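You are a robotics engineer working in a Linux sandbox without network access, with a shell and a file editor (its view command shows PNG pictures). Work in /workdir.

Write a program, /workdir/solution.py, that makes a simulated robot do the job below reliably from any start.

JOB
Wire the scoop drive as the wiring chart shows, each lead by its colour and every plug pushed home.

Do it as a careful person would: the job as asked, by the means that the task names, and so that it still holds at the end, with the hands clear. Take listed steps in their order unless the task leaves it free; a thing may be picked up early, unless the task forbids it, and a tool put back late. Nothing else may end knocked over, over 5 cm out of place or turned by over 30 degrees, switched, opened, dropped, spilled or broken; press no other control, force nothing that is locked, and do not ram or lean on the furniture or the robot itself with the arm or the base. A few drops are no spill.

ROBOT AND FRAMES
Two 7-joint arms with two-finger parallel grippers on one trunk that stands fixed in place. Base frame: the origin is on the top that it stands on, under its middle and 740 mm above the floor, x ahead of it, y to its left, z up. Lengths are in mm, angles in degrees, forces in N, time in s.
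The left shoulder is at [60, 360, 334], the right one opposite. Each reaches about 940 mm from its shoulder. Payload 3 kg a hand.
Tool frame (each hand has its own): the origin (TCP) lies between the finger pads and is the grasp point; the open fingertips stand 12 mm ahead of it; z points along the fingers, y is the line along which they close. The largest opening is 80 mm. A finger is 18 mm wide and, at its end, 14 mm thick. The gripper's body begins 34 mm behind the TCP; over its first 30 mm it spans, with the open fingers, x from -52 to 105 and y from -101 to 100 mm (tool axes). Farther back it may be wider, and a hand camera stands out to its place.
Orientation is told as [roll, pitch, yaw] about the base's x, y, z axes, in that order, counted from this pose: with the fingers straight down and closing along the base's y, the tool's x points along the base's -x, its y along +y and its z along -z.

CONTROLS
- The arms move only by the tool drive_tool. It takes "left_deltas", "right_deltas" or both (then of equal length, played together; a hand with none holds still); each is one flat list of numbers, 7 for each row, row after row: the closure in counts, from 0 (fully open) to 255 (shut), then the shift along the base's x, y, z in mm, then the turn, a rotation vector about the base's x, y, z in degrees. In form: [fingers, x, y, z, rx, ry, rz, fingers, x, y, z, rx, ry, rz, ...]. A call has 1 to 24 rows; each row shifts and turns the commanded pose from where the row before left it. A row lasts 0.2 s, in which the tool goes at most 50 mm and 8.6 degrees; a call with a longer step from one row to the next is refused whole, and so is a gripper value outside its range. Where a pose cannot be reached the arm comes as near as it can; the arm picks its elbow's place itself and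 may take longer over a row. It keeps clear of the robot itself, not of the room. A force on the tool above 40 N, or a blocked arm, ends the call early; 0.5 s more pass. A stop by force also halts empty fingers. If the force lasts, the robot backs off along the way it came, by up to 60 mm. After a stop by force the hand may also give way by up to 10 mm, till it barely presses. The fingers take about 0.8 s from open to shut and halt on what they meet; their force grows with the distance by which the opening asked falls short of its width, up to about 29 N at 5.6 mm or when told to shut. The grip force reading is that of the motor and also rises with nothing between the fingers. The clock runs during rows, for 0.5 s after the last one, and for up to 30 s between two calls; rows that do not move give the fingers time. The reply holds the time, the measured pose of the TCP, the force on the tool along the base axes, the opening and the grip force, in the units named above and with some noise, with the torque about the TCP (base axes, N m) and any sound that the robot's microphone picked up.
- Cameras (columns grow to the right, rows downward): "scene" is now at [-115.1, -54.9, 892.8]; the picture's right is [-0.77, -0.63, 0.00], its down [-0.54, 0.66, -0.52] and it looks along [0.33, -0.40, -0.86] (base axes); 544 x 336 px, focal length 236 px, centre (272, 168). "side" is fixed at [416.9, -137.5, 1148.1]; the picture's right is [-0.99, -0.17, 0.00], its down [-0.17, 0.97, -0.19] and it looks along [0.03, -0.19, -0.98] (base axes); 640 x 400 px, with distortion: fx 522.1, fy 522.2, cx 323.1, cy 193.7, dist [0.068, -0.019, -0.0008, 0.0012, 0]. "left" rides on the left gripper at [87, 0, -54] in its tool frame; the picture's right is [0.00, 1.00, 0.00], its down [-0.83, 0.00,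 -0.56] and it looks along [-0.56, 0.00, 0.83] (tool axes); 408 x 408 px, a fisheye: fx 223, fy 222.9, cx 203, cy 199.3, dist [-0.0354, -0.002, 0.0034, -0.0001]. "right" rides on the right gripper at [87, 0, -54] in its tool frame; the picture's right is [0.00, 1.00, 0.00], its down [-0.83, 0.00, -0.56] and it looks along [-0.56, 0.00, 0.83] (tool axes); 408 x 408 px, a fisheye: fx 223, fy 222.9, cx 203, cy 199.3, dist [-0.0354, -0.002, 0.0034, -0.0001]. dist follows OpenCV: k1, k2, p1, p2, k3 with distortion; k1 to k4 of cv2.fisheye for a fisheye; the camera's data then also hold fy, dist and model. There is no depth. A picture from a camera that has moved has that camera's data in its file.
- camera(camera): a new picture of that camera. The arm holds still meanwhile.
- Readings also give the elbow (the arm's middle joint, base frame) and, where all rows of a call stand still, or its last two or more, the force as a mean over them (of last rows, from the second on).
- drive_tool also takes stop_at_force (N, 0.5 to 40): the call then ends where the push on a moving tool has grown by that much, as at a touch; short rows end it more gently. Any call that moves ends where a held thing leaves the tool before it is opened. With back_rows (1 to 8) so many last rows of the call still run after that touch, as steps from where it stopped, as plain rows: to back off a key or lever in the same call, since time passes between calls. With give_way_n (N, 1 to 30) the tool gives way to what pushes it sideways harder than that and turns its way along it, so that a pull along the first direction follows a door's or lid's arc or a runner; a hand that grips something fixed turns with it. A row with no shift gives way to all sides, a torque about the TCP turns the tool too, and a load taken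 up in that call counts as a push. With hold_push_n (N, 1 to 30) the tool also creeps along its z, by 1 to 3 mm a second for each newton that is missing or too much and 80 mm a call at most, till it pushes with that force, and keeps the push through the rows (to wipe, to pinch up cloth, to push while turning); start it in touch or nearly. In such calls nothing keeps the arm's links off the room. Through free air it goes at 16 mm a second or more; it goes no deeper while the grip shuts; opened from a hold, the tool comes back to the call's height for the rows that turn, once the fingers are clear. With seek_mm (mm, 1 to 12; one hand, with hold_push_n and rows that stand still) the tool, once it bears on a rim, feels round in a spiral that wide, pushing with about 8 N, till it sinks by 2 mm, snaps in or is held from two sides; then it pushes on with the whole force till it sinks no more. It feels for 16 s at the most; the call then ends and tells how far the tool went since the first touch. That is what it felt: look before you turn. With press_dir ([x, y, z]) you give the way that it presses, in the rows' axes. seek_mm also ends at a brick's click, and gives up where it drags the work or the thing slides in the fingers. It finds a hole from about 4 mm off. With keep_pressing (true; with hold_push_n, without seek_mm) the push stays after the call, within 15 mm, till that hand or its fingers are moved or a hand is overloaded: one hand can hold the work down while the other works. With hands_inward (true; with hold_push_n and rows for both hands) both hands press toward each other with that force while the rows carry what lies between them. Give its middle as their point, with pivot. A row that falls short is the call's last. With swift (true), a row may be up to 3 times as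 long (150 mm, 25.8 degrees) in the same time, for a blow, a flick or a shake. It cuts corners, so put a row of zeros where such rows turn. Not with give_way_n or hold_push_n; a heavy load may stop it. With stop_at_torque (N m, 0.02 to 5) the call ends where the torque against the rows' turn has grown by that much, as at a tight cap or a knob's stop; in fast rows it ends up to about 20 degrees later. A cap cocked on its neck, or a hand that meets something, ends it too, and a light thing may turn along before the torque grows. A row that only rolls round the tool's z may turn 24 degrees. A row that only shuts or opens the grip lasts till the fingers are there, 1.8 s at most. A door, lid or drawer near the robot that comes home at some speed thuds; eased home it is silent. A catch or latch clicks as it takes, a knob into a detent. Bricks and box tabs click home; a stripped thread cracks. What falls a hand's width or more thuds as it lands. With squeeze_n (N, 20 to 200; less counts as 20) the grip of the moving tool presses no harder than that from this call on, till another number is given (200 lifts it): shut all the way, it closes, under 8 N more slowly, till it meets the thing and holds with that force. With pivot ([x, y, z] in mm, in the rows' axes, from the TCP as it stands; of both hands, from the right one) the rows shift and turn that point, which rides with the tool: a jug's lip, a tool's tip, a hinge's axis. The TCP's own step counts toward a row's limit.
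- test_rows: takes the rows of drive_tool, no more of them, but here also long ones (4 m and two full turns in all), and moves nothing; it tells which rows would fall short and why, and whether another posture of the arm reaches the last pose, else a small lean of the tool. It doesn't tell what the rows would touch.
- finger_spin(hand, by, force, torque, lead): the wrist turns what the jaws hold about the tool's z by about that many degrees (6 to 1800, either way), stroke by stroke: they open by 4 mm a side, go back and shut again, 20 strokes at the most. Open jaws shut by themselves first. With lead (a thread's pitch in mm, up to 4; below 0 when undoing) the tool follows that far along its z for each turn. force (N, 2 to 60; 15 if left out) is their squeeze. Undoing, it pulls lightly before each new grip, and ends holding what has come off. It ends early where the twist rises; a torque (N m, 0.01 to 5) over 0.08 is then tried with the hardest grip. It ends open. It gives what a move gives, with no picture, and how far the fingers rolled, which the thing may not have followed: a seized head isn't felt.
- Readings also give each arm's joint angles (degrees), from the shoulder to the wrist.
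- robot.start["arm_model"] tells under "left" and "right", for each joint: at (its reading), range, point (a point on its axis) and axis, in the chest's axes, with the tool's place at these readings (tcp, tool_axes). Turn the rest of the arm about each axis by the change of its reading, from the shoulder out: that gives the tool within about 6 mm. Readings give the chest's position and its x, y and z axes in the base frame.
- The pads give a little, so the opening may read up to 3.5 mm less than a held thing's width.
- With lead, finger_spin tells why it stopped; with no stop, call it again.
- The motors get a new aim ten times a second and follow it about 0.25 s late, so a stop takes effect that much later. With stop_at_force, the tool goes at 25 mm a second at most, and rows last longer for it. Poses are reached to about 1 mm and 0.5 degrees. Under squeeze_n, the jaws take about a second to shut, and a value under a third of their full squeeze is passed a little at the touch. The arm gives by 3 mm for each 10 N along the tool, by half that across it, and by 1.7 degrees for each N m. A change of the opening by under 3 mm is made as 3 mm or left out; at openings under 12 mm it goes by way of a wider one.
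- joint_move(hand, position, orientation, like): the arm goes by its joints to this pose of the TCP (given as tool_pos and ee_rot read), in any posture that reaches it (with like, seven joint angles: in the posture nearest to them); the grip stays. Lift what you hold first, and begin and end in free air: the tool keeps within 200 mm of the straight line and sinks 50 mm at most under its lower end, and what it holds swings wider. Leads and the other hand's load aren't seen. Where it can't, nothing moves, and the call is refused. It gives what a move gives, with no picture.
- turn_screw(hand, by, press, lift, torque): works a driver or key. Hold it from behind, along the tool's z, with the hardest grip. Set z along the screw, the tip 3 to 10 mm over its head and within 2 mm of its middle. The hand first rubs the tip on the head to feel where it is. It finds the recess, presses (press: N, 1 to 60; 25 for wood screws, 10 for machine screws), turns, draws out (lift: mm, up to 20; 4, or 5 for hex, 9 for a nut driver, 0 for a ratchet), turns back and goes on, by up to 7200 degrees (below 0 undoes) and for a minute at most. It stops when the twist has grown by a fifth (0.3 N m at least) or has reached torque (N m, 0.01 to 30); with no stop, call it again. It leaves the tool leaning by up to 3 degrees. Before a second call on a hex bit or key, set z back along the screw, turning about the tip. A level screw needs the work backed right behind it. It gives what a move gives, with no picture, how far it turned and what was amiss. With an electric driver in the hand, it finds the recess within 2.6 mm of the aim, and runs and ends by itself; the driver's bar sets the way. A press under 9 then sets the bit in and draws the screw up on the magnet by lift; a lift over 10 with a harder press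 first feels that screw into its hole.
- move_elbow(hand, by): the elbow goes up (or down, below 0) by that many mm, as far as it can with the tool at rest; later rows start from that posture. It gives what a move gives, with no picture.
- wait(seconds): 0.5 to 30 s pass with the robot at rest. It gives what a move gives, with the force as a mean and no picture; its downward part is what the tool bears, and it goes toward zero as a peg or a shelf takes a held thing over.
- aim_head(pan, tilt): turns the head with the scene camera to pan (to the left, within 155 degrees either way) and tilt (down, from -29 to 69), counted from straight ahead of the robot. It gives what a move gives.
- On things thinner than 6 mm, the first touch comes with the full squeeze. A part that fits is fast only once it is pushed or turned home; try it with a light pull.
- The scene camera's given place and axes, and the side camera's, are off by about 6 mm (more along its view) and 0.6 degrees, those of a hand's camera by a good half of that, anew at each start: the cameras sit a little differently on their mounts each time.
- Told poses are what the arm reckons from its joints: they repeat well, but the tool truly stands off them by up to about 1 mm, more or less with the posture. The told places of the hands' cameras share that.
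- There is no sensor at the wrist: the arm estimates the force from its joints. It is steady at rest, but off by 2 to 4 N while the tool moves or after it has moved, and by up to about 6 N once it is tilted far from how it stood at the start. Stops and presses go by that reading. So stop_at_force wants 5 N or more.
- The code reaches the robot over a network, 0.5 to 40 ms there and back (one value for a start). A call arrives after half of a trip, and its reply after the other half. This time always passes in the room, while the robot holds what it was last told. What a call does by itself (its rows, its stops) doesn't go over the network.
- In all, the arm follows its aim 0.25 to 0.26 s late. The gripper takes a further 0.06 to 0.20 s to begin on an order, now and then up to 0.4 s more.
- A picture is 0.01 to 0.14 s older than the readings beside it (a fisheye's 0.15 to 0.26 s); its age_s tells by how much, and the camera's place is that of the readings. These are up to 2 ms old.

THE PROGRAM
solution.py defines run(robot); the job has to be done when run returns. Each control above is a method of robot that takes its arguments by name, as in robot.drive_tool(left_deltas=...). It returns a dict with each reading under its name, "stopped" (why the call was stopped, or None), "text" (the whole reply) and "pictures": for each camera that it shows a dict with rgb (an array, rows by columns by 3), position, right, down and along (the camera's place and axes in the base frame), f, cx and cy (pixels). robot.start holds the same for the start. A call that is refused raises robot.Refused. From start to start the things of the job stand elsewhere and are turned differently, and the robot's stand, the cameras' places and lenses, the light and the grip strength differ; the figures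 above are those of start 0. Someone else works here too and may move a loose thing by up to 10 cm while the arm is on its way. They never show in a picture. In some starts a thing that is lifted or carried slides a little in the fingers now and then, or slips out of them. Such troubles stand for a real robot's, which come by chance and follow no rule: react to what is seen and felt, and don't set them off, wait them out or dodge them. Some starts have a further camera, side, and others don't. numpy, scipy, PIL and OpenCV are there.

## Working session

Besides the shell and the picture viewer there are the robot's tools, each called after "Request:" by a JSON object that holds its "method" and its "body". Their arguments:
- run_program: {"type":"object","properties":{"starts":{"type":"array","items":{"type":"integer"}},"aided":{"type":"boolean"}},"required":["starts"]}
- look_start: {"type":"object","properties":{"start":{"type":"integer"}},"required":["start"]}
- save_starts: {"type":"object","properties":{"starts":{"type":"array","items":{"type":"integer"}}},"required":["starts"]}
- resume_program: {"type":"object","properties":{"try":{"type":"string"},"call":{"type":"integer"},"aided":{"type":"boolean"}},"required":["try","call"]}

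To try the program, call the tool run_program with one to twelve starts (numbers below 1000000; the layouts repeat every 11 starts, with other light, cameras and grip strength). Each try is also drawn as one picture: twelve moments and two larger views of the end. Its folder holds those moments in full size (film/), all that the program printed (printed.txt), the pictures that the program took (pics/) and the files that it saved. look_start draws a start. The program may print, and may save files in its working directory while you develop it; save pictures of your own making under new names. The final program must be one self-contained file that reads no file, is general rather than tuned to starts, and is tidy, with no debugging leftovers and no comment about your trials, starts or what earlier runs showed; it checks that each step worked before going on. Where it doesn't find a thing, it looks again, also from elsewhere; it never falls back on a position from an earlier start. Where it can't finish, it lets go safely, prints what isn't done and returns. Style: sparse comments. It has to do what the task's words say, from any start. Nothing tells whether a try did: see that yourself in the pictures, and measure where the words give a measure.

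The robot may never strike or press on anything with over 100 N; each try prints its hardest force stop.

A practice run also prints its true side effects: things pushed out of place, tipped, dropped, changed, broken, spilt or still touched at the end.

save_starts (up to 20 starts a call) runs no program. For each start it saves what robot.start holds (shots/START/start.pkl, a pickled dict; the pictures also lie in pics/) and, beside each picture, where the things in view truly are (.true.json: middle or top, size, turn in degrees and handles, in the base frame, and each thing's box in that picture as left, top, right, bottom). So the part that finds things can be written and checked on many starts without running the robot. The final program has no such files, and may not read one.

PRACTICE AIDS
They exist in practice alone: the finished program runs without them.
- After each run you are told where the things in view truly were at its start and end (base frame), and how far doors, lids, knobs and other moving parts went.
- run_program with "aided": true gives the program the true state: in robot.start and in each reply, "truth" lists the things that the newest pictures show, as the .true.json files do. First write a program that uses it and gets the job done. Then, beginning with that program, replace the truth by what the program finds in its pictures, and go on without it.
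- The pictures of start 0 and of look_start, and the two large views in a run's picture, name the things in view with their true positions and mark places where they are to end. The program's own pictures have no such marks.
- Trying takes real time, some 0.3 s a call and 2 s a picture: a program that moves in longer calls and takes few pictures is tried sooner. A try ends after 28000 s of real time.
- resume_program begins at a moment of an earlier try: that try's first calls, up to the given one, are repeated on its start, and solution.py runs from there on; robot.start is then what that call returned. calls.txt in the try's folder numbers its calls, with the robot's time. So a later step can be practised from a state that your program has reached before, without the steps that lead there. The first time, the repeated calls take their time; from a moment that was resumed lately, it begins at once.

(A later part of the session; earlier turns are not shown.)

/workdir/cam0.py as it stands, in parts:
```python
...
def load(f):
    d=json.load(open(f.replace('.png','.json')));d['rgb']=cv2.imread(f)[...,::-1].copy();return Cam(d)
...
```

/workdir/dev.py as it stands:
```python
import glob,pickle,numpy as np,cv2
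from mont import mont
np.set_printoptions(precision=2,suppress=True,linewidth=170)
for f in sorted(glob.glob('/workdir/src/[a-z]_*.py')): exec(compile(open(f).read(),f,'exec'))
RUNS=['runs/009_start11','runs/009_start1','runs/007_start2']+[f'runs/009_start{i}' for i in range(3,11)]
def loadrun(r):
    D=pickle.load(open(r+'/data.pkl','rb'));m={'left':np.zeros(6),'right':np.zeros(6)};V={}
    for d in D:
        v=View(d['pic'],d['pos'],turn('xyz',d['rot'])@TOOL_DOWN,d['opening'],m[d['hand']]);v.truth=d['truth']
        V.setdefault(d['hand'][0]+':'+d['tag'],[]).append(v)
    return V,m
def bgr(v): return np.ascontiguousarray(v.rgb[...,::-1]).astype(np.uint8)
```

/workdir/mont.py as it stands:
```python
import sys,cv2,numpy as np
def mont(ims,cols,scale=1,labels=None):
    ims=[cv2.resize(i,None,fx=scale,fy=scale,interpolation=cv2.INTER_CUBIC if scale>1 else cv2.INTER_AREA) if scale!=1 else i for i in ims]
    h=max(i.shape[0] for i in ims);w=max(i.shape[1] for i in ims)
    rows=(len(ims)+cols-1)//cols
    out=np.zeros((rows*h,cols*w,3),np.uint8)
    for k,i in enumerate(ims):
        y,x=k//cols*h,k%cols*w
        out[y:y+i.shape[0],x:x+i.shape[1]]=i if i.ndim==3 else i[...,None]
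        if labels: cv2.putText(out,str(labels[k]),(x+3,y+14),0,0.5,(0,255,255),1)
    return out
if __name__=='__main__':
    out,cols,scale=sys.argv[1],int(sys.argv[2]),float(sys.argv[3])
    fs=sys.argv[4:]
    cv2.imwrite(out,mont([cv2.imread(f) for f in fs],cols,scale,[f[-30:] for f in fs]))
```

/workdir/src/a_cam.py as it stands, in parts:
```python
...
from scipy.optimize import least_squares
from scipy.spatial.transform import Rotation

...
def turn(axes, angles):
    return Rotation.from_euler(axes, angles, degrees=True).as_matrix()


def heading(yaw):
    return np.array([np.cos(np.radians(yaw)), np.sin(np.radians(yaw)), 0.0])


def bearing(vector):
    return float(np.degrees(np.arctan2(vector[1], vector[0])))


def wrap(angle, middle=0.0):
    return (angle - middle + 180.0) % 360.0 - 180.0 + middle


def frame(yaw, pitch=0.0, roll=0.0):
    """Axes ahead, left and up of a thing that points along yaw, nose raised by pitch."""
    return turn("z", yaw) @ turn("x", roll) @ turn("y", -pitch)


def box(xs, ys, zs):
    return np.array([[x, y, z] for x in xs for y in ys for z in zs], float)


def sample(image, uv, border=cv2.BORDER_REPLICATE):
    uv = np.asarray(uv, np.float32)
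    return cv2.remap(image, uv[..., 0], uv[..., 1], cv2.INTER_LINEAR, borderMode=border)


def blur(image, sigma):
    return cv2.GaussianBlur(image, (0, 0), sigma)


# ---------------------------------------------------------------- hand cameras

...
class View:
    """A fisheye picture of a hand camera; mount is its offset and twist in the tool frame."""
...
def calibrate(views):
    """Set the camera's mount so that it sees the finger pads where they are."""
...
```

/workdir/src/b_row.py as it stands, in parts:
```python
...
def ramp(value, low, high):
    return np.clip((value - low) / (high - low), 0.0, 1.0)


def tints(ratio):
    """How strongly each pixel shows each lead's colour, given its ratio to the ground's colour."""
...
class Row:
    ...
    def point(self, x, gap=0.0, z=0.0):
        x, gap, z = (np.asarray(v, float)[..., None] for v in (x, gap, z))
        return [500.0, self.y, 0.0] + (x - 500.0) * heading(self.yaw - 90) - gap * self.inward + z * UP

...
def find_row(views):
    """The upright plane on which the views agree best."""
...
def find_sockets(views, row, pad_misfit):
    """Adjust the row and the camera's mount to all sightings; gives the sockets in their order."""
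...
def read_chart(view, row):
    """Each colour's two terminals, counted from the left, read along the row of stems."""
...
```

```bash
cd /workdir && cat > src/d_arm.py <<'E'


# ---------------------------------------------------------------- arms

@dataclass
class Pose:
    pos: np.ndarray
    axes: np.ndarray

    def __matmul__(self, other):
        return Pose(self.pos + self.axes @ other.pos, self.axes @ other.axes)

    def inverse(self):
        return Pose(-self.axes.T @ self.pos, self.axes.T)

    def place(self, points):
        return self.pos + np.asarray(points, float) @ self.axes.T

    def shifted(self, by):
        return Pose(self.pos + by, self.axes)

    def at_height(self, z):
        return self.shifted((z - self.pos[2]) * UP)


def tool(pos, yaw, lean=0.0, roll=0.0):
    """Fingers down, the camera trailing the given bearing, the wrist leaning back from it."""
    return Pose(np.array(pos, float), frame(yaw, lean, roll) @ TOOL_DOWN)


class Arm:
    def __init__(self, robot, name, middle_yaw):
        self.robot, self.name, self.middle_yaw = robot, name, middle_yaw
        self.mount = np.zeros(6)
        self.closure = 0.0
        self.read(robot.start)

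    def read(self, reply):
        self.pose = Pose(np.array(reply[f"{self.name}_tool_pos"], float),
                         turn("xyz", reply[f"{self.name}_ee_rot"]) @ TOOL_DOWN)
        self.opening = reply[f"{self.name}_opening"]
        self.joints = np.array(reply[f"{self.name}_joint angles"], float)
        self.reply = reply
        return reply

    def yaw(self, pose):
        return wrap(bearing(pose.axes[:, 1]) - 90.0, self.middle_yaw)

    def rows(self, poses, step, swing):
        """Rows through the poses; the hand turns by way of the middle of its range."""
        rows, last = [], self.pose
        for goal in poses:
            start, yaws = last, (self.yaw(last), self.yaw(goal))
            first, final = (turn("z", -yaw) @ pose.axes for yaw, pose in zip(yaws, (start, goal)))
            tilt = Rotation.from_matrix(final @ first.T).as_rotvec(degrees=True)
            angle = abs(yaws[1] - yaws[0]) + np.linalg.norm(tilt)
            count = int(np.ceil(max(np.linalg.norm(goal.pos - start.pos) / step, angle / swing, 1)))
            for share in np.arange(1, count + 1) / count:
                axes = Rotation.from_rotvec(share * tilt, degrees=True).as_matrix() @ first
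                now = Pose(start.pos + share * (goal.pos - start.pos),
                           turn("z", yaws[0] + share * (yaws[1] - yaws[0])) @ axes)
                spin = Rotation.from_matrix(now.axes @ last.axes.T).as_rotvec(degrees=True)
                rows.append([self.closure, *(now.pos - last.pos), *spin])
                last = now
        return rows

    def deltas(self, rows):
        return {f"{self.name}_deltas": [float(v) for row in rows for v in row]}

    def drive(self, rows, **options):
        reply = self.read(self.robot.drive_tool(**self.deltas(rows), **options))
        LOG(self.name, len(rows), options, self.pose.pos, reply[f"{self.name}_ee_rot"], self.opening,
            reply[f"{self.name}_force"], self.joints.round(), reply["stopped"], notes(reply))
        return reply

    def still(self, count):
        return [[self.closure, 0, 0, 0, 0, 0, 0]] * count

    def move(self, *poses, step=45.0, rest=0, opening=None, **options):
        """Go through the poses; tells whether the hand has arrived at the last one."""
        if opening is not None:
            self.closure = 255.0 * (1 - opening / 80.0)
        rows = self.rows(poses, step, 8.4) + self.still(rest)
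        for first in range(0, len(rows), 24):
            if self.drive(rows[first:first + 24], **options)["stopped"]:
                return False
        return not poses or self.is_at(poses[-1], 4.0)

    def is_at(self, pose, tolerance):
        angle = np.degrees(Rotation.from_matrix(pose.axes @ self.pose.axes.T).magnitude())
        return np.linalg.norm(pose.pos - self.pose.pos) < tolerance and angle < tolerance

    def reaches(self, *poses):
        try:
            text = self.robot.test_rows(**self.deltas(self.rows(poses, 300.0, 45.0)))["text"]
        except self.robot.Refused:
            return False
        LOG("test", poses[-1].pos, text[:200])
        return "every row is in reach" in text

    def jump(self, pose, like):
        """Go by the joints, into the posture nearest to the given one."""
        angles = Rotation.from_matrix(pose.axes @ TOOL_DOWN).as_euler("xyz", degrees=True)
        try:
            self.read(self.robot.joint_move(hand=self.name, position=pose.pos.tolist(),
                                            orientation=angles.tolist(), like=list(like)))
        except self.robot.Refused as why:
            LOG("refused", why)
            return False
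        LOG("jump", self.name, self.pose.pos, self.joints.round(), self.reply["stopped"], notes(self.reply))
        return self.is_at(pose, 6.0)

    def look(self):
        reply = self.robot.camera(camera=self.name)
        view = View(reply["pictures"][self.name], self.pose.pos, self.pose.axes, self.opening, self.mount)
        SAVE(self, view, reply)
        return view
E
cat > src/_dbg.py <<'E'
import pickle, sys, re
np.set_printoptions(precision=1, suppress=True, linewidth=250)
_LOG = []
_DATA = []
def LOG(*a):
    if not _LOG: _LOG.append(open("log.txt", "w"))
    print(*a, file=_LOG[0], flush=True)
def notes(reply):
    return "t=%.0f " % reply.get("clock", -1) + " | ".join(l for l in reply["text"].split("\n") if not l.startswith(("chest", "head ", "clock", "left_", "right_")) and "allow" not in l)
def SAVE(arm, view, reply):
    view.truth = reply.get("truth", [])
    view.n = len(_DATA)
    _DATA.append(1)
    with open("data.pkl", "ab") as f:
        pickle.dump(dict(hand=arm.name, pic=reply["pictures"][arm.name], pos=arm.pose.pos, axes=arm.pose.axes, opening=arm.opening, mount=arm.mount.copy(), truth=view.truth), f)
    LOG("look", view.n)
E
cat > build.sh <<'E'
#!/bin/bash
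# usage: build.sh [extra]  -> solution.py with debug hooks
cd /workdir
cat src/[a-z]_*.py src/_dbg.py $1 > solution.py
python -m py_compile solution.py
E
chmod +x build.sh
cat > x1.py <<'E'

SOCK=np.array([138,250,316,415,466,517,567,664,730,842.])
SIZE={'red':(13,13),'orange':(13,13),'black':(19,12),'green':(17,11),'blue':(16,14)}
def run(robot):
    a=Arm(robot,'right',50);l=Arm(robot,'left',-90)
    l.move(tool([*l.pose.pos[:2],440],0),tool([450,150,480],0))
    S=[]
    for p in (tool([780,-330,240],90,-10,-5*-1),tool([550,-330,240],90,-10),tool([370,-330,240],90,-10,20)):
        a.move(p,rest=2);S.append(a.look())
    row=find_row(S);LOG(row)
    K=[]
    for x,roll in ((370,20),(450,0),(620,0),(780,0)):
        a.move(tool(row.point(x,70,100),90,25,roll),rest=2);K.append(a.look())
    a.move(tool(row.point(500,120,270),90,38),rest=2);chart=read_chart(a.look(),row);LOG(chart)
    a.move(tool([600,-340,70],90,-10),rest=2);c=[a.look()];a.move(rest=6,opening=23);c.append(a.look())
    f=calibrate(c);LOG(a.mount)
    s=find_sockets(S+K,row,f);LOG(a.mount,row,s)
    T=lambda v:[t for t in v.truth if 'plug' in t['name']]
    def survey():
        out={}
        for p in (tool([740,-330,240],90,-10,5),tool([450,-330,240],90,-10,10)):
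            a.move(a.pose.at_height(max(a.pose.pos[2],110)),p,rest=1,opening=0)
            for t in T(a.look()): out[(t['name'][:-5],*t['centre'])]=t
        LOG([(k,t['yaw'],t['tilt'],t['foot_top_z']) for k,t in sorted(out.items())])
        return out
    P=survey()
    # fingertip touch height
    for x in (640,600,560,700):
        spot=np.array([x,row.y-290,0])
        if all(np.linalg.norm(np.array(k[1:])-spot)>60 for k in P): break
    a.move(tool(spot+[0,0,25],90,0),opening=0);a.move(tool(spot+[0,0,5],90,0),stop_at_force=6);a.move(rest=3);a.move(a.pose.at_height(110))
    # rake
    for k,t in P.items():
        c=np.array(k[1:]);gap=row.gap(c)
        if 280<c[0]<860 and gap<115:
            LOG('RAKE',k,gap)
            g=max(gap-SIZE[k[0]][0]/2-22,9)
            lean=25 if g<25 else 15 if g<40 else 5
            z=12*np.cos(np.radians(lean))+9*np.sin(np.radians(lean))+2
            p=tool(row.point(c[0],g,z),90,lean)
            a.move(a.pose.at_height(110),p.at_height(110),p.at_height(45),opening=12)
            a.move(p,stop_at_force=12,rest=1);a.look()
            a.move(tool(row.point(c[0],125,z),90,lean),step=15,rest=1);v=a.look();LOG([t for t in T(v)])
            a.move(a.pose.shifted(row.inward*5),a.pose.shifted(row.inward*5).at_height(110))
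    survey()
E
./build.sh x1.py
```

```text
(no output)
```

Request:
{"method": "run_program", "body": {"starts": [0,4,7,8], "aided": true}}

```text
start 0: the program ran to its end; ended at 73 s after 51 calls; force stops 0; side effects: none; picture: runs/010_start0/film.png
truly, at the start (base frame, mm): red lead middle [143.0, -237.0, 4.0]; red plug middle [-13.0, -255.0, 7.0], turned 99.0 degrees; red plug middle [297.0, -208.0, 7.0], turned -81.0 degrees; orange lead middle [240.0, -240.0, 3.0]; orange plug middle [85.0, -225.0, 7.0], turned 84.0 degrees; orange plug middle [397.0, -256.0, 7.0], turned -96.0 degrees; black lead middle [650.0, -241.0, 3.0]; black plug middle [472.0, -196.0, 6.0], turned 76.0 degrees; black plug middle [827.0, -286.0, 6.0], turned -104.0 degrees; green lead middle [729.0, -311.0, 3.0]; green plug middle [543.0, -320.0, 6.0], turned 93.0 degrees; green plug middle [916.0, -301.0, 6.0], turned -87.0 degrees; blue lead middle [459.0, -407.0, 3.0]; blue plug middle [231.0, -396.0, 7.0], turned 87.0 degrees; blue plug middle [687.0, -418.0, 7.0], turned -93.0 degrees; wiring chart middle [496.0, 33.0, 140.0], turned 0.0 degrees
truly, at the end (base frame, mm): red lead middle [143.0, -265.0, 4.0]; red plug middle [-13.0, -255.0, 7.0], turned 95.0 degrees; red plug middle [298.0, -290.0, 7.0], turned -105.0 degrees; orange lead middle [234.0, -282.0, 3.0]; orange plug middle [88.0, -227.0, 7.0], turned 70.0 degrees; orange plug middle [389.0, -305.0, 7.0], turned -85.0 degrees; black lead middle [649.0, -247.0, 3.0]; black plug middle [469.0, -236.0, 6.0], turned 93.0 degrees; black plug middle [827.0, -286.0, 6.0], turned -104.0 degrees; green lead middle [729.0, -311.0, 3.0]; green plug middle [543.0, -320.0, 6.0], turned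 93.0 degrees; green plug middle [916.0, -301.0, 6.0], turned -87.0 degrees; blue lead middle [459.0, -407.0, 3.0]; blue plug middle [231.0, -396.0, 7.0], turned 87.0 degrees; blue plug middle [687.0, -418.0, 7.0], turned -93.0 degrees; wiring chart middle [496.0, 33.0, 140.0], turned 0.0 degrees

start 4: the program ran to its end; ended at 72 s after 51 calls; force stops 0; side effects: none; picture: runs/010_start4/film.png
truly, at the start (base frame, mm): red lead middle [155.0, -218.0, 3.0]; red plug middle [-1.0, -204.0, 7.0], turned 85.0 degrees; red plug middle [311.0, -232.0, 7.0], turned -95.0 degrees; orange lead middle [295.0, -206.0, 3.0]; orange plug middle [140.0, -182.0, 7.0], turned 81.0 degrees; orange plug middle [450.0, -229.0, 7.0], turned -99.0 degrees; black lead middle [706.0, -210.0, 3.0]; black plug middle [524.0, -214.0, 6.0], turned 91.0 degrees; black plug middle [889.0, -206.0, 6.0], turned -89.0 degrees; green lead middle [645.0, -357.0, 4.0]; green plug middle [463.0, -321.0, 6.0], turned 80.0 degrees; green plug middle [825.0, -402.0, 6.0], turned -105.0 degrees; blue lead middle [444.0, -360.0, 3.0]; blue plug middle [219.0, -398.0, 7.0], turned 101.0 degrees; blue plug middle [663.0, -304.0, 7.0], turned -74.0 degrees; wiring chart middle [490.0, 34.0, 140.0], turned 0.0 degrees
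truly, at the end (base frame, mm): red lead middle [151.0, -242.0, 3.0]; red plug middle [-1.0, -204.0, 7.0], turned 82.0 degrees; red plug middle [299.0, -291.0, 7.0], turned -107.0 degrees; orange lead middle [302.0, -259.0, 3.0]; orange plug middle [161.0, -200.0, 7.0], turned 57.0 degrees; orange plug middle [456.0, -289.0, 7.0], turned -98.0 degrees; black lead middle [708.0, -229.0, 3.0]; black plug middle [541.0, -294.0, 6.0], turned 120.0 degrees; black plug middle [889.0, -206.0, 6.0], turned -89.0 degrees; green lead middle [645.0, -357.0, 4.0]; green plug middle [463.0, -321.0, 6.0], turned 80.0 degrees; green plug middle [825.0, -402.0, 6.0], turned -105.0 degrees; blue lead middle [444.0, -360.0, 3.0]; blue plug middle [219.0, -398.0, 7.0], turned 101.0 degrees; blue plug middle [663.0, -304.0, 7.0], turned -74.0 degrees; wiring chart middle [490.0, 34.0, 140.0], turned 0.0 degrees

start 7: the program ran to its end; ended at 77 s after 57 calls; force stops 1, the hardest at 57 N; side effects: none; picture: runs/010_start7/film.png
truly, at the start (base frame, mm): red lead middle [355.0, -390.0, 5.0]; red plug middle [199.0, -375.0, 7.0], turned 82.0 degrees; red plug middle [510.0, -418.0, 7.0], turned -98.0 degrees; orange lead middle [341.0, -207.0, 3.0]; orange plug middle [185.0, -192.0, 7.0], turned 85.0 degrees; orange plug middle [497.0, -222.0, 7.0], turned -95.0 degrees; black lead middle [624.0, -271.0, 3.0]; black plug middle [441.0, -259.0, 6.0], turned 86.0 degrees; black plug middle [806.0, -284.0, 6.0], turned -94.0 degrees; green lead middle [657.0, -191.0, 3.0]; green plug middle [471.0, -187.0, 6.0], turned 89.0 degrees; green plug middle [844.0, -195.0, 6.0], turned -91.0 degrees; blue lead middle [494.0, -401.0, 3.0]; blue plug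 middle [266.0, -386.0, 7.0], turned 86.0 degrees; blue plug middle [722.0, -415.0, 7.0], turned -94.0 degrees; wiring chart middle [490.0, 34.0, 140.0], turned 0.0 degrees
truly, at the end (base frame, mm): red lead middle [355.0, -390.0, 5.0]; red plug middle [199.0, -375.0, 7.0], turned 82.0 degrees; red plug middle [510.0, -418.0, 7.0], turned -98.0 degrees; orange lead middle [343.0, -255.0, 3.0]; orange plug middle [199.0, -194.0, 7.0], turned 67.0 degrees; orange plug middle [494.0, -296.0, 7.0], turned -96.0 degrees; black lead middle [623.0, -298.0, 3.0]; black plug middle [439.0, -303.0, 6.0], turned 87.0 degrees; black plug middle [806.0, -306.0, 6.0], turned -101.0 degrees; green lead middle [660.0, -229.0, 3.0]; green plug middle [477.0, -196.0, 6.0], turned 88.0 degrees; green plug middle [833.0, -296.0, 6.0], turned -116.0 degrees; blue lead middle [494.0, -401.0, 3.0]; blue plug middle [266.0, -386.0, 7.0], turned 86.0 degrees; blue plug middle [722.0, -415.0, 7.0], turned -94.0 degrees; wiring chart middle [490.0, 34.0, 140.0], turned 0.0 degrees

start 8: the program ran to its end; ended at 68 s after 51 calls; force stops 0; side effects: none; picture: runs/010_start8/film.png
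truly, at the start (base frame, mm): red lead middle [167.0, -197.0, 3.0]; red plug middle [9.0, -203.0, 7.0], turned 92.0 degrees; red plug middle [324.0, -197.0, 7.0], turned -93.0 degrees; orange lead middle [241.0, -249.0, 4.0]; orange plug middle [106.0, -181.0, 11.0], turned 52.0 degrees; orange plug middle [395.0, -260.0, 7.0], turned -81.0 degrees; black lead middle [702.0, -258.0, 3.0]; black plug middle [519.0, -259.0, 6.0], turned 90.0 degrees; black plug middle [885.0, -258.0, 6.0], turned -90.0 degrees; green lead middle [636.0, -361.0, 3.0]; green plug middle [452.0, -332.0, 6.0], turned 81.0 degrees; green plug middle [821.0, -389.0, 6.0], turned -99.0 degrees; blue lead middle [473.0, -371.0, 3.0]; blue plug middle [245.0, -355.0, 7.0], turned 86.0 degrees; blue plug middle [701.0, -387.0, 7.0], turned -94.0 degrees; wiring chart middle [490.0, 34.0, 140.0], turned 0.0 degrees
truly, at the end (base frame, mm): red lead middle [161.0, -224.0, 3.0]; red plug middle [10.0, -202.0, 7.0], turned 93.0 degrees; red plug middle [302.0, -290.0, 7.0], turned -122.0 degrees; orange lead middle [235.0, -270.0, 4.0]; orange plug middle [108.0, -183.0, 11.0], turned 49.0 degrees; orange plug middle [384.0, -316.0, 7.0], turned -95.0 degrees; black lead middle [702.0, -267.0, 3.0]; black plug middle [522.0, -296.0, 6.0], turned 103.0 degrees; black plug middle [885.0, -258.0, 6.0], turned -90.0 degrees; green lead middle [636.0, -361.0, 3.0]; green plug middle [452.0, -332.0, 6.0], turned 81.0 degrees; green plug middle [821.0, -389.0, 6.0], turned -99.0 degrees; blue lead middle [473.0, -371.0, 3.0]; blue plug middle [245.0, -355.0, 7.0], turned 86.0 degrees; blue plug middle [701.0, -387.0, 7.0], turned -94.0 degrees; wiring chart middle [490.0, 34.0, 140.0], turned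 0.0 degrees
```

```bash
cd /workdir && cut -c1-260 runs/010_start7/log.txt | sed 's/right //' | grep -v '^look' | cut -c1-230; for s in 0 4 8; do grep -A11 'Row(y' runs/010_start$s/log.txt | grep -v -e '^look' -e '^right' | tr '\n' ' '; echo; grep -A1 "force': 6" runs/010_start$s/log.txt | cut -c1-130; done
```

```text
left 11 {} [451.1 149.7 479.6] [0.1, 0.0, 0.1] 80.0 [0.1, -0.1, 0.4] [ 28. -21.   0. 119.   0.  82.  28.] None t=4 
15 {} [ 779.  -330.3  239.8] [5.3, 9.8, 91.0] 80.0 [-0.5, 0.7, 1.1] [  0.  40.   6.  72. -14.  74. -80.] None t=7 
8 {} [ 550.3 -329.4  239.7] [-0.1, 10.1, 89.8] 80.0 [1.1, 1.3, 0.0] [ -2.  -2.   8. 135. -13.  48. -75.] None t=9 
7 {} [ 369.9 -330.2  240.6] [20.1, 9.5, 93.4] 80.0 [2.6, 0.9, 0.4] [  2. -22.   8. 153.  -5.  69. -81.] None t=11 
Row(y=np.float64(-150.0), yaw=90.0)
7 {} [ 370.3 -220.5  100. ] [21.9, -23.1, 81.0] 80.0 [0.6, -4.0, 0.5] [  12.    3.    3.  156.   45.   43. -110.] None t=18 
5 {} [ 449.7 -220.1  100.1] [0.0, -25.1, 90.0] 80.0 [-0.4, -0.8, 0.8] [  12.    7.    6.  152.   61.   27. -129.] None t=20 
6 {} [ 619.5 -219.8  100.1] [0.0, -25.1, 90.0] 80.0 [0.4, 0.2, 0.0] [  10.   26.    1.  121.   44.   36. -116.] None t=21 
6 {} [ 780.4 -219.6   99.8] [-0.1, -25.0, 90.3] 80.0 [-1.3, -1.0, -0.2] [   8.   49.   -1.   81.   33.   52. -105.] None t=23 
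10 {} [ 500.2 -270.2  269.9] [0.0, -38.0, 89.6] 80.0 [1.8, -0.3, -1.2] [   1.  -10.   -1.  143.   46.   58. -120.] None t=26 
{'red': [0, 1], 'orange': [2, 3], 'green': [5, 8], 'blue': [6, 9], 'black': [4, 7]}
8 {} [ 599.9 -339.6   71.2] [0.2, 9.9, 90.3] 80.0 [-0.3, 2.2, 0.8] [ 16.  26. -12. 128. -10.  28. -76.] None t=28 
6 {} [ 600.  -339.7   71.2] [0.2, 9.9, 90.3] 22.9 [-0.2, 2.1, 0.8] [ 16.  26. -12. 128. -10.  28. -76.] None t=30 
[-0.4 -1.6  7.4 -0.2  0.   0. ]
[-0.4 -1.6  7.4 -0.2  0.   0. ] Row(y=np.float64(-150.0), yaw=90.0) None
7 {} [ 739.7 -329.9  239.1] [5.2, 10.0, 90.7] 0.0 [-0.1, 0.4, 0.9] [ 12.  32.  -9.  86.  -5.  68. -84.] None t=34 
9 {} [ 450.2 -330.1  240.4] [10.0, 9.9, 91.8] 0.0 [0.6, 2.1, -0.6] [ 15. -14.  -7. 146. -12.  59. -76.] None t=36 
[(('black', 441.0, -259.0, 6.0), 86.0, 90, [0.0, 12.0]), (('black', 806.0, -284.0, 6.0), -94.0, 90, [0.0, 12.0]), (('blue', 266.0, -386.0, 7.0), 86.0, 90, [0.0, 14.0]), (('blue', 722.0, -415.0, 7.0), -94.0, 90, [0.0, 14.0]), (('gr
7 {} [ 639.6 -440.1   25.2] [0.2, -0.2, 90.3] 0.0 [-1.9, 1.2, 0.9] [  -0.   37.   -7.  117.    9.   27. -105.] None t=38 
1 {'stop_at_force': 6} [ 639.7 -439.8   12.2] [-0.1, 0.0, 89.9] 0.0 [-0.1, 0.6, 1.9] [  -1.   38.   -6.  117.   10.   25. -104.] stopped in row 1 (right hand): the force on the tool changed by as much as was asked; the commanded p
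3 {} [ 639.7 -439.8   12.3] [-0.1, 0.0, 89.9] 0.0 [0.2, 0.6, 1.2] [  -1.   38.   -6.  117.   10.   25. -104.] None t=41 
3 {} [ 638.7 -440.   109.5] [-0.1, 0.0, 89.9] 0.0 [1.4, 0.2, -1.3] [   1.   25.   -8.  120.    6.   35. -102.] None t=42 
RAKE ('orange', 497.0, -222.0, 7.0) 72.0
10 {} [ 498.5 -193.4   44.9] [0.0, -4.8, 90.2] 12.0 [1.4, 0.6, 1.3] [ 18.  22.   3. 143.  13.  14. -82.] None t=45 
2 {'stop_at_force': 12} [ 497.1 -194.1   23.1] [0.0, -4.7, 90.1] 12.0 [1.7, 0.3, 1.9] [ 17.  25.   4. 142.  14.  12. -82.] stopped in row 2 (right hand): the force on the tool changed by as much as was asked; the commanded pose no
7 {} [ 496.6 -274.3   15.1] [0.0, -4.8, 90.2] 12.0 [1.7, 1.7, -0.7] [  5.  25.   6. 145.  13.   9. -92.] None t=48 
[{'name': 'red plug', 'centre': [199.0, -375.0, 7.0], 'size': [13.0, 13.0, 48.0], 'yaw': 82.0, 'tilt': 90, 'foot_top_z': [0.0, 13.0]}, {'name': 'red plug', 'centre': [510.0, -418.0, 7.0], 'size': [13.0, 13.0, 48.0], 'yaw': -98.0, 
4 {} [ 497.2 -270.   110.3] [0.0, -5.0, 90.2] 12.0 [1.3, 1.2, -1.3] [  6.   8.   5. 148.  11.  23. -89.] None t=50 
RAKE ('black', 441.0, -259.0, 6.0) 109.0
5 {} [ 440.3 -227.1   43.9] [0.2, -5.0, 89.7] 12.0 [0.8, 0.2, -0.4] [ 10.  16.  10. 154.  14.   8. -85.] None t=52 
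2 {'stop_at_force': 12} [ 441.7 -227.6   14.8] [0.1, -5.0, 90.2] 12.0 [2.2, 0.8, 0.9] [  9.  22.  10. 152.  14.   4. -86.] None t=54 
5 {} [ 440.6 -275.4   15.1] [-0.2, -5.0, 90.0] 12.0 [2.0, 1.4, 0.3] [  1.  22.  12. 155.  13.   3. -91.] None t=55 
[{'name': 'red plug', 'centre': [199.0, -375.0, 7.0], 'size': [13.0, 13.0, 48.0], 'yaw': 82.0, 'tilt': 90, 'foot_top_z': [0.0, 13.0]}, {'name': 'red plug', 'centre': [510.0, -418.0, 7.0], 'size': [13.0, 13.0, 48.0], 'yaw': -98.0, 
4 {} [ 440.6 -269.9  110.1] [-0.3, -4.9, 90.0] 12.0 [0.7, 0.5, -0.6] [  4.   1.  10. 158.  14.  19. -89.] None t=56 
RAKE ('green', 471.0, -187.0, 6.0) 37.0
6 {} [ 470.2 -158.1   79.5] [0.2, -25.1, 89.7] 12.0 [0.2, -4.4, 2.5] [   3.   16.   22.  145.   60.   20. -123.] stopped in row 6 (right hand): the force on the tool passed its limit at 57 N (the readings are from after the stop);
3 {'stop_at_force': 12} [ 470.4 -157.9   79.6] [0.2, -25.2, 89.8] 12.0 [0.1, -1.2, 1.2] [   3.   16.   22.  145.   60.   20. -123.] stopped in row 1 (right hand): the force on the tool changed by as much as was asked; the commande
10 {} [ 470.6 -274.8   16.5] [0.2, -25.1, 89.8] 12.0 [2.0, 0.3, 0.1] [  -8.   24.   18.  144.   64.   20. -144.] None t=62 stops so far: 1, the hardest at 57 N
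[{'name': 'red plug', 'centre': [199.0, -375.0, 7.0], 'size': [13.0, 13.0, 48.0], 'yaw': 82.0, 'tilt': 90, 'foot_top_z': [0.0, 13.0]}, {'name': 'red plug', 'centre': [510.0, -418.0, 7.0], 'size': [13.0, 13.0, 48.0], 'yaw': -98.0, 
4 {} [ 471.1 -270.5  110.7] [0.1, -24.9, 90.1] 12.0 [1.5, 1.1, 0.4] [  -6.    6.   15.  150.   51.   30. -128.] None t=63 stops so far: 1, the hardest at 57 N
RAKE ('green', 844.0, -195.0, 6.0) 44.99999999999998
12 {} [ 843.7 -164.2   44.1] [0.1, -25.0, 90.0] 12.0 [0.5, -0.2, 0.1] [  6.  75.   7.  43.  21.  60. -92.] None t=66 stops so far: 1, the hardest at 57 N
2 {'stop_at_force': 12} [ 843.6 -163.7   17.5] [0.1, -25.0, 90.0] 12.0 [1.6, -0.3, 1.7] [  7.  80.   7.  37.  21.  61. -92.] None t=68 stops so far: 1, the hardest at 57 N
9 {} [ 844.3 -275.4   16.5] [0.1, -25.0, 89.9] 12.0 [2.6, 2.9, 1.6] [  -2.   75.    7.   46.   21.   61. -101.] None t=71 stops so far: 1, the hardest at 57 N
[{'name': 'red plug', 'centre': [199.0, -375.0, 7.0], 'size': [13.0, 13.0, 48.0], 'yaw': 82.0, 'tilt': 90, 'foot_top_z': [0.0, 13.0]}, {'name': 'red plug', 'centre': [510.0, -418.0, 7.0], 'size': [13.0, 13.0, 48.0], 'yaw': -98.0, 
4 {} [ 843.8 -270.4  109.5] [-0.1, -25.0, 89.9] 12.0 [1.1, 1.1, -0.3] [ -1.  62.   5.  55.  23.  64. -99.] None t=72 stops so far: 1, the hardest at 57 N
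7 {} [ 740.5 -329.9  240.1] [5.1, 9.9, 90.8] 0.0 [1.1, 0.8, 0.5] [ 13.  32. -11.  86.  -4.  68. -85.] None t=74 stops so far: 1, the hardest at 57 N
9 {} [ 450.6 -329.5  240.5] [9.9, 9.9, 92.0] 0.0 [1.3, 2.6, -0.7] [ 17. -14.  -9. 146. -12.  59. -75.] None t=77 stops so far: 1, the hardest at 57 N
[(('black', 439.0, -303.0, 6.0), 87.0, 90, [0.0, 12.0]), (('black', 806.0, -306.0, 6.0), -101.0, 90, [0.0, 12.0]), (('blue', 266.0, -386.0, 7.0), 86.0, 90, [0.0, 14.0]), (('blue', 722.0, -415.0, 7.0), -94.0, 90, [0.0, 14.0]), (('g
Row(y=np.float64(-152.0), yaw=89.0) None -- [-1.5 -0.8 -0.3  0.2 -0.1 -0.2] Row(y=np.float64(-148.5363795943497), yaw=np.float64(90.04590466853695)) [[ 140.  -148.8   31.9]  [ 251.6 -148.7   31.9]  [ 317.5 -148.7   31.9]  [ 415.2 -148.6   31.9]  [ 465.3 -148.6   31.9]  [ 515.3 -148.5   31.9]  [ 565.2 -148.5   31.9]  [ 662.5 -148.4   31.9]  [ 728.7 -148.4   31.9]  [ 840.9 -148.3   31.9]] 
right 1 {'stop_at_force': 6} [ 599.6 -438.8   12.7] [-0.1, 0.1, 90.1] 0.0 [0.4, -0.2, 1.1] [  -6.   34.   -2.  126.    2.   20. -1
right 3 {} [ 599.6 -438.8   12.7] [-0.1, 0.1, 90.1] 0.0 [0.2, -0.3, 0.3] [  -6.   34.   -2.  126.    2.   20. -100.] None t=42 
Row(y=np.float64(-144.0), yaw=90.0) None -- [ 4.  -1.4 -0.2  0.  -0.1 -0. ] Row(y=np.float64(-149.29799041581956), yaw=np.float64(89.77096447079656)) [[ 139.6 -147.9   31.9]  [ 251.7 -148.3   31.9]  [ 318.  -148.6   31.9]  [ 415.9 -149.    31.9]  [ 465.9 -149.2   31.9]  [ 515.9 -149.4   31.9]  [ 566.  -149.6   31.9]  [ 663.  -149.9   31.9]  [ 729.  -150.2   31.9]  [ 840.7 -150.7   31.9]] 
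right 1 {'stop_at_force': 6} [ 640.4 -439.8   12.8] [0.0, -0.1, 90.1] 0.0 [-0.4, -1.7, 1.0] [  22.   43.  -28.  114.   38.   32. -
right 3 {} [ 640.5 -439.9   12.8] [0.0, -0.1, 90.1] 0.0 [-0.4, -1.8, 0.9] [  22.   43.  -28.  114.   38.   32. -123.] None t=43 
Row(y=np.float64(-150.0), yaw=90.0) {'red': [0, 1], 'orange': [2, 3], 'green': [5, 8], 'blue': [6, 9], 'black': [4, 7]} -- [-4.5  0.9 10.2  0.   0.  -0.3] Row(y=np.float64(-150.0), yaw=90.0) None [(('black', 519.0, -259.0, 6.0), 90.0, 90, [0.0, 12.0]), (('black', 885.0, -258.0, 6.0), -90.0, 90, [0.0, 12.0]), (('blue', 245.0, -355.0, 7.0), 86.0, 90, [0.0, 14.0]), (('blue', 701.0, -387.0, 7.0), -94.0, 90, [0.0, 14.0]), (('green', 452.0, -332.0, 6.0), 81.0, 90, [0.0, 11.0]), (('green', 821.0, -389.0, 6.0), -99.0, 90, [0.0, 11.0]), (('orange', 106.0, -181.0, 11.0), 52.0, 89, [4.0, 18.0]), (('orange', 395.0, -260.0, 7.0), -81.0, 90, [0.0, 13.0]), (('red', 9.0, -203.0, 7.0), 92.0, 90, [0.0, 13.0]), (('red', 324.0, -197.0, 7.0), -93.0, 90, [0.0, 13.0])] RAKE ('red', 324.0, -197.0, 7.0) 47.000000000000014 
right 1 {'stop_at_force': 6} [ 640.  -440.    12.8] [-0.1, 0.0, 90.2] 0.0 [-0.8, 0.7, 1.1] [   3.   39.  -10.  117.   14.   26. -1
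right 3 {} [ 640.  -440.    12.8] [-0.2, 0.1, 90.2] 0.0 [-0.6, 0.4, 0.4] [   3.   39.  -10.  117.   14.   26. -108.] None t=40 
```

```bash
cd /workdir && python - <<'E'
s=open('src/d_arm.py').read()
i=s.index('@dataclass\nclass Pose');j=s.index('class Arm:')
pose=s[i:j]
open('src/d_arm.py','w').write(s[:i]+s[j:])
a=open('src/a_cam.py').read()
k=a.index('# ---------------------------------------------------------------- hand cameras')
open('src/a_cam.py','w').write(a[:k]+pose+a[k:])
E
cat > src/c_plug.py <<'E'


# ---------------------------------------------------------------- plugs

# Width and height of a plug's body and the length of its nose.
PLUG_SIZES = {"red": (13, 13, 10), "orange": (13, 13, 10), "green": (17, 11, 9),
              "blue": (16, 14, 13), "black": (19, 12, 12)}
BODY_HALF, RELIEF_END = 13.0, 25.0


@dataclass
class Plug:
    colour: str
    pose: Pose
    score: float = 0.0

    @property
    def pos(self):
        return self.pose.pos

    @property
    def yaw(self):
        return bearing(self.pose.axes[:, 0])


def plug_parts(colour):
    """Corners of the body, with its bevels, and of the strain relief."""
    width, height, _ = PLUG_SIZES[colour]
    half = np.array([BODY_HALF, width / 2, height / 2])
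    body = np.vstack([box((-1, 1), (-1, 1), (-1, 1)) * (half - 1.2 * (1 - axis)) for axis in np.eye(3)])
    ring = np.array([np.roll(heading(a), 1) for a in range(0, 360, 30)])
    return body, np.vstack([ring * 4.0 - [BODY_HALF, 0, 0], ring * 2.8 - [RELIEF_END, 0, 0]])


def ground_ratio(rgb, weight, reach):
    """Each pixel over the colour of the plain ground near it; reach is in pixels."""
    ground = np.median(rgb[weight > 0.5], 0) + np.ones_like(rgb)
    small_rgb, small_weight = (cv2.resize(a, None, fx=0.25, fy=0.25, interpolation=cv2.INTER_AREA)
                               for a in (rgb, weight))
    small = ground[:small_rgb.shape[0], :small_rgb.shape[1]]
    for least in (0.5, 0.75, 0.85):
        ratio = small_rgb / small
        plain = small_weight * ramp(ratio.mean(2), least - 0.1, least) * (np.ptp(ratio, axis=2) < 0.2) + 1e-4
        small = blur(plain[..., None] * (small_rgb + 1), reach / 4) / blur(plain, reach / 4)[..., None]
    return rgb / cv2.resize(small, rgb.shape[1::-1])


class Crop:
    """A small pinhole picture cut from a view, centred on a point."""
    PITCH, HALF = 0.6, 75

    def __init__(self, view, centre, colour, row):
        self.place = view.place
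        self.range = np.linalg.norm(centre - self.place)
        along = (centre - self.place) / self.range
        right = np.cross(along, view.axes[:, 0])
        right /= np.linalg.norm(right)
        self.axes = np.array([right, np.cross(along, right), along]).T
        steps = np.arange(-self.HALF, self.HALF + 1) * self.PITCH
        self.grid = np.stack(np.meshgrid(steps, steps), -1)
        points = centre + self.grid @ self.axes.T[:2]
        uv = view.project(points)
        self.rgb = sample(view.rgb, uv)
        rays = points - self.place
        ground = self.place - rays * (self.place[2] / np.minimum(rays[..., 2:], -1e-3))
        free = sample(view.free(), uv, cv2.BORDER_CONSTANT)
        on_table = (free * (row.gap(ground) > 3)).astype(np.float32)
        self.seen = free[self.HALF, self.HALF] > 0.5 and on_table.mean() > 0.1
        if self.seen:
            found = tints(ground_ratio(self.rgb, on_table, 40))
            self.tint = found.pop(colour)
            self.foreign = sum(found.values()).clip(0, 1) * on_table
            self.weight = (on_table if colour in ("black", "blue") else free) * (1 - 0.7 * self.foreign)
        self.softness = 0.5 * self.range / view.focal[0]

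    def project(self, points):
        q = (points - self.place) @ self.axes
        return q[..., :2] * (self.range / q[..., 2:])

    def depth_inside(self, parts, pose, pixels):
        """How far the pixels lie inside the outline of the parts."""
        depths = []
        for part in parts:
            hull = cv2.convexHull(self.project(pose.place(part)).astype(np.float32), returnPoints=False)
            corners = self.project(pose.place(part[hull[:, 0]]))
            edges = np.roll(corners, -1, 0) - corners
            normals = edges[:, ::-1] * [-1, 1] / (np.linalg.norm(edges, axis=1, keepdims=True) + 1e-9)
            depths.append((normals @ pixels.T - (corners * normals).sum(1)[:, None]).min(0))
        return np.max(depths, 0)


def fit_plug(crops, colour, pose_of, start, spread):
    """Fit the plug's outline; pose_of turns the parameters, each good to its spread, into a pose."""
    parts = plug_parts(colour)
    guess = np.array(start, float)
    for band, softer in ((9.0, 3.0), (4.0, 1.0)):
        bands = []
        for crop in crops:
            pixels = crop.grid.reshape(-1, 2)
            depth = crop.depth_inside(parts, pose_of(guess), pixels)
            near = np.flatnonzero((depth > -band) & (crop.weight.ravel() > 0.05))[::3 if softer > 1 else 1]
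            bands.append((crop, pixels[near], crop.tint.ravel()[near], crop.weight.ravel()[near]))

        def misfit(values):
            pose = pose_of(values)
            errors = [weight * (expit(crop.depth_inside(parts, pose, pixels) / (softer * crop.softness + 0.2)) - tint)
                      for crop, pixels, tint, weight in bands]
            return np.concatenate(errors + [(values - start) / np.array(spread)])

        result = least_squares(misfit, guess, diff_step=None, x_scale=spread, max_nfev=12, ftol=1e-3)
        guess = result.x
    weights = np.concatenate([weight for *_, weight in bands])
    return guess, 2 * result.cost / ((weights ** 2).sum() + 1e-6)


def lying(colour, x, y, yaw, on_edge=False):
    return Pose(np.array([x, y, PLUG_SIZES[colour][0 if on_edge else 1] / 2]), frame(yaw, 0, 90 * on_edge))
E
sed -i 's/^from scipy.spatial.transform import Rotation/from scipy.spatial.transform import Rotation\nfrom scipy.special import expit/' src/a_cam.py
cat >> dev.py <<'E'
def LOG(*a): pass
def loadnew(r):
    V=[];m={'left':np.zeros(6),'right':np.zeros(6)}
    with open(r+'/data.pkl','rb') as f:
        while True:
            try: d=pickle.load(f)
            except EOFError: break
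            v=View(d['pic'],d['pos'],d['axes'],d['opening'],m[d['hand']]);v.truth=d['truth'];v.hand=d['hand'];v.m0=d['mount'];V.append(v)
    return V,m
def draw(crop,colour,pose,k=2):
    im=cv2.resize(np.ascontiguousarray(crop.rgb[...,::-1]).astype(np.uint8),None,fx=k,fy=k,interpolation=cv2.INTER_CUBIC)
    for part in plug_parts(colour):
        h=cv2.convexHull(((crop.project(pose.place(part))/crop.PITCH+crop.HALF+.5)*k-.5).astype(np.float32))
        cv2.polylines(im,[np.round(h*8).astype(np.int32)],True,(255,0,255),1,cv2.LINE_AA,shift=3)
    return im[::-1,::-1]
def truepose(t):
    c=t['name'].split()[0];yaw=t['yaw']+90
    p=np.array(t['centre'])+heading(yaw)*(12-PLUG_SIZES[c][2])/2
    return c,p,yaw
E
cat > t.py <<'E'
from dev import *
import time,collections
ims=[];lab=[];E=collections.defaultdict(list)
for r in RUNS:
    V,m=loadrun(r)
    calibrate(V['r:c80']+V['r:c20'])
    row=Row(-200. if 'start2' in r else -146. if r.endswith('start1') else -150.)
    for k in V:
        if k.startswith('r:p '):
          for v in V[k]:
            t=min([t for t in v.truth if t['name']==k[4:]],key=lambda t:np.linalg.norm(np.array(t['centre'])-v.tcp))
            c,p,yaw=truepose(t);t0=time.time()
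            crop=Crop(v,p,c,row)
            if not crop.seen: print('unseen');continue
            x,cost=fit_plug([crop],c,lambda g:lying(c,*g),[p[0]+2,p[1]-2,yaw+5],[10,10,20])
            e=frame(yaw).T@np.r_[x[:2]-p[:2],0];e[2]=x[2]-yaw
            E[c].append(e);E['run'+r[-2:]].append(e)
            ims.append(draw(crop,c,lying(c,*x),1.4));lab.append('%.3f'%cost)
print(time.time()-t0)
for k,e in sorted(E.items()): print(k,len(e),np.mean(e,0),np.std(e,0))
cv2.imwrite('v/a.png',mont(ims[:24],6,1,lab))
E
python t.py
```

```text
0.06956243515014648
black 17 [-7.13 -0.08 -0.15] [4.04 1.01 1.52]
blue 11 [-3.49 -0.22  0.1 ] [1.07 0.71 0.32]
green 14 [-4.76  0.1  -0.44] [1.56 0.67 0.75]
orange 8 [-3.81 -0.17 -0.71] [0.89 0.63 0.33]
run10 4 [-3.14 -0.4   0.17] [0.89 0.43 0.72]
run11 4 [-5.51 -0.74 -0.57] [3.5  0.36 0.98]
runt1 5 [-5.55  0.19  0.26] [4.27 0.55 1.01]
runt2 5 [-4.71 -0.4   0.17] [2.74 0.89 0.62]
runt3 4 [-4.59 -0.51 -1.07] [2.27 0.26 0.75]
runt4 5 [-5.87  0.98 -0.4 ] [5.29 0.82 0.63]
runt5 4 [-5.49 -0.05 -0.13] [2.85 0.34 1.75]
runt6 4 [-4.91 -0.14 -0.83] [1.08 0.72 0.42]
runt7 6 [-5.5  -0.01 -0.45] [1.37 0.51 1.1 ]
runt8 4 [-6.2   0.08 -0.34] [2.3  0.96 0.55]
runt9 5 [-4.72 -0.12  0.06] [0.92 1.05 1.09]
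```

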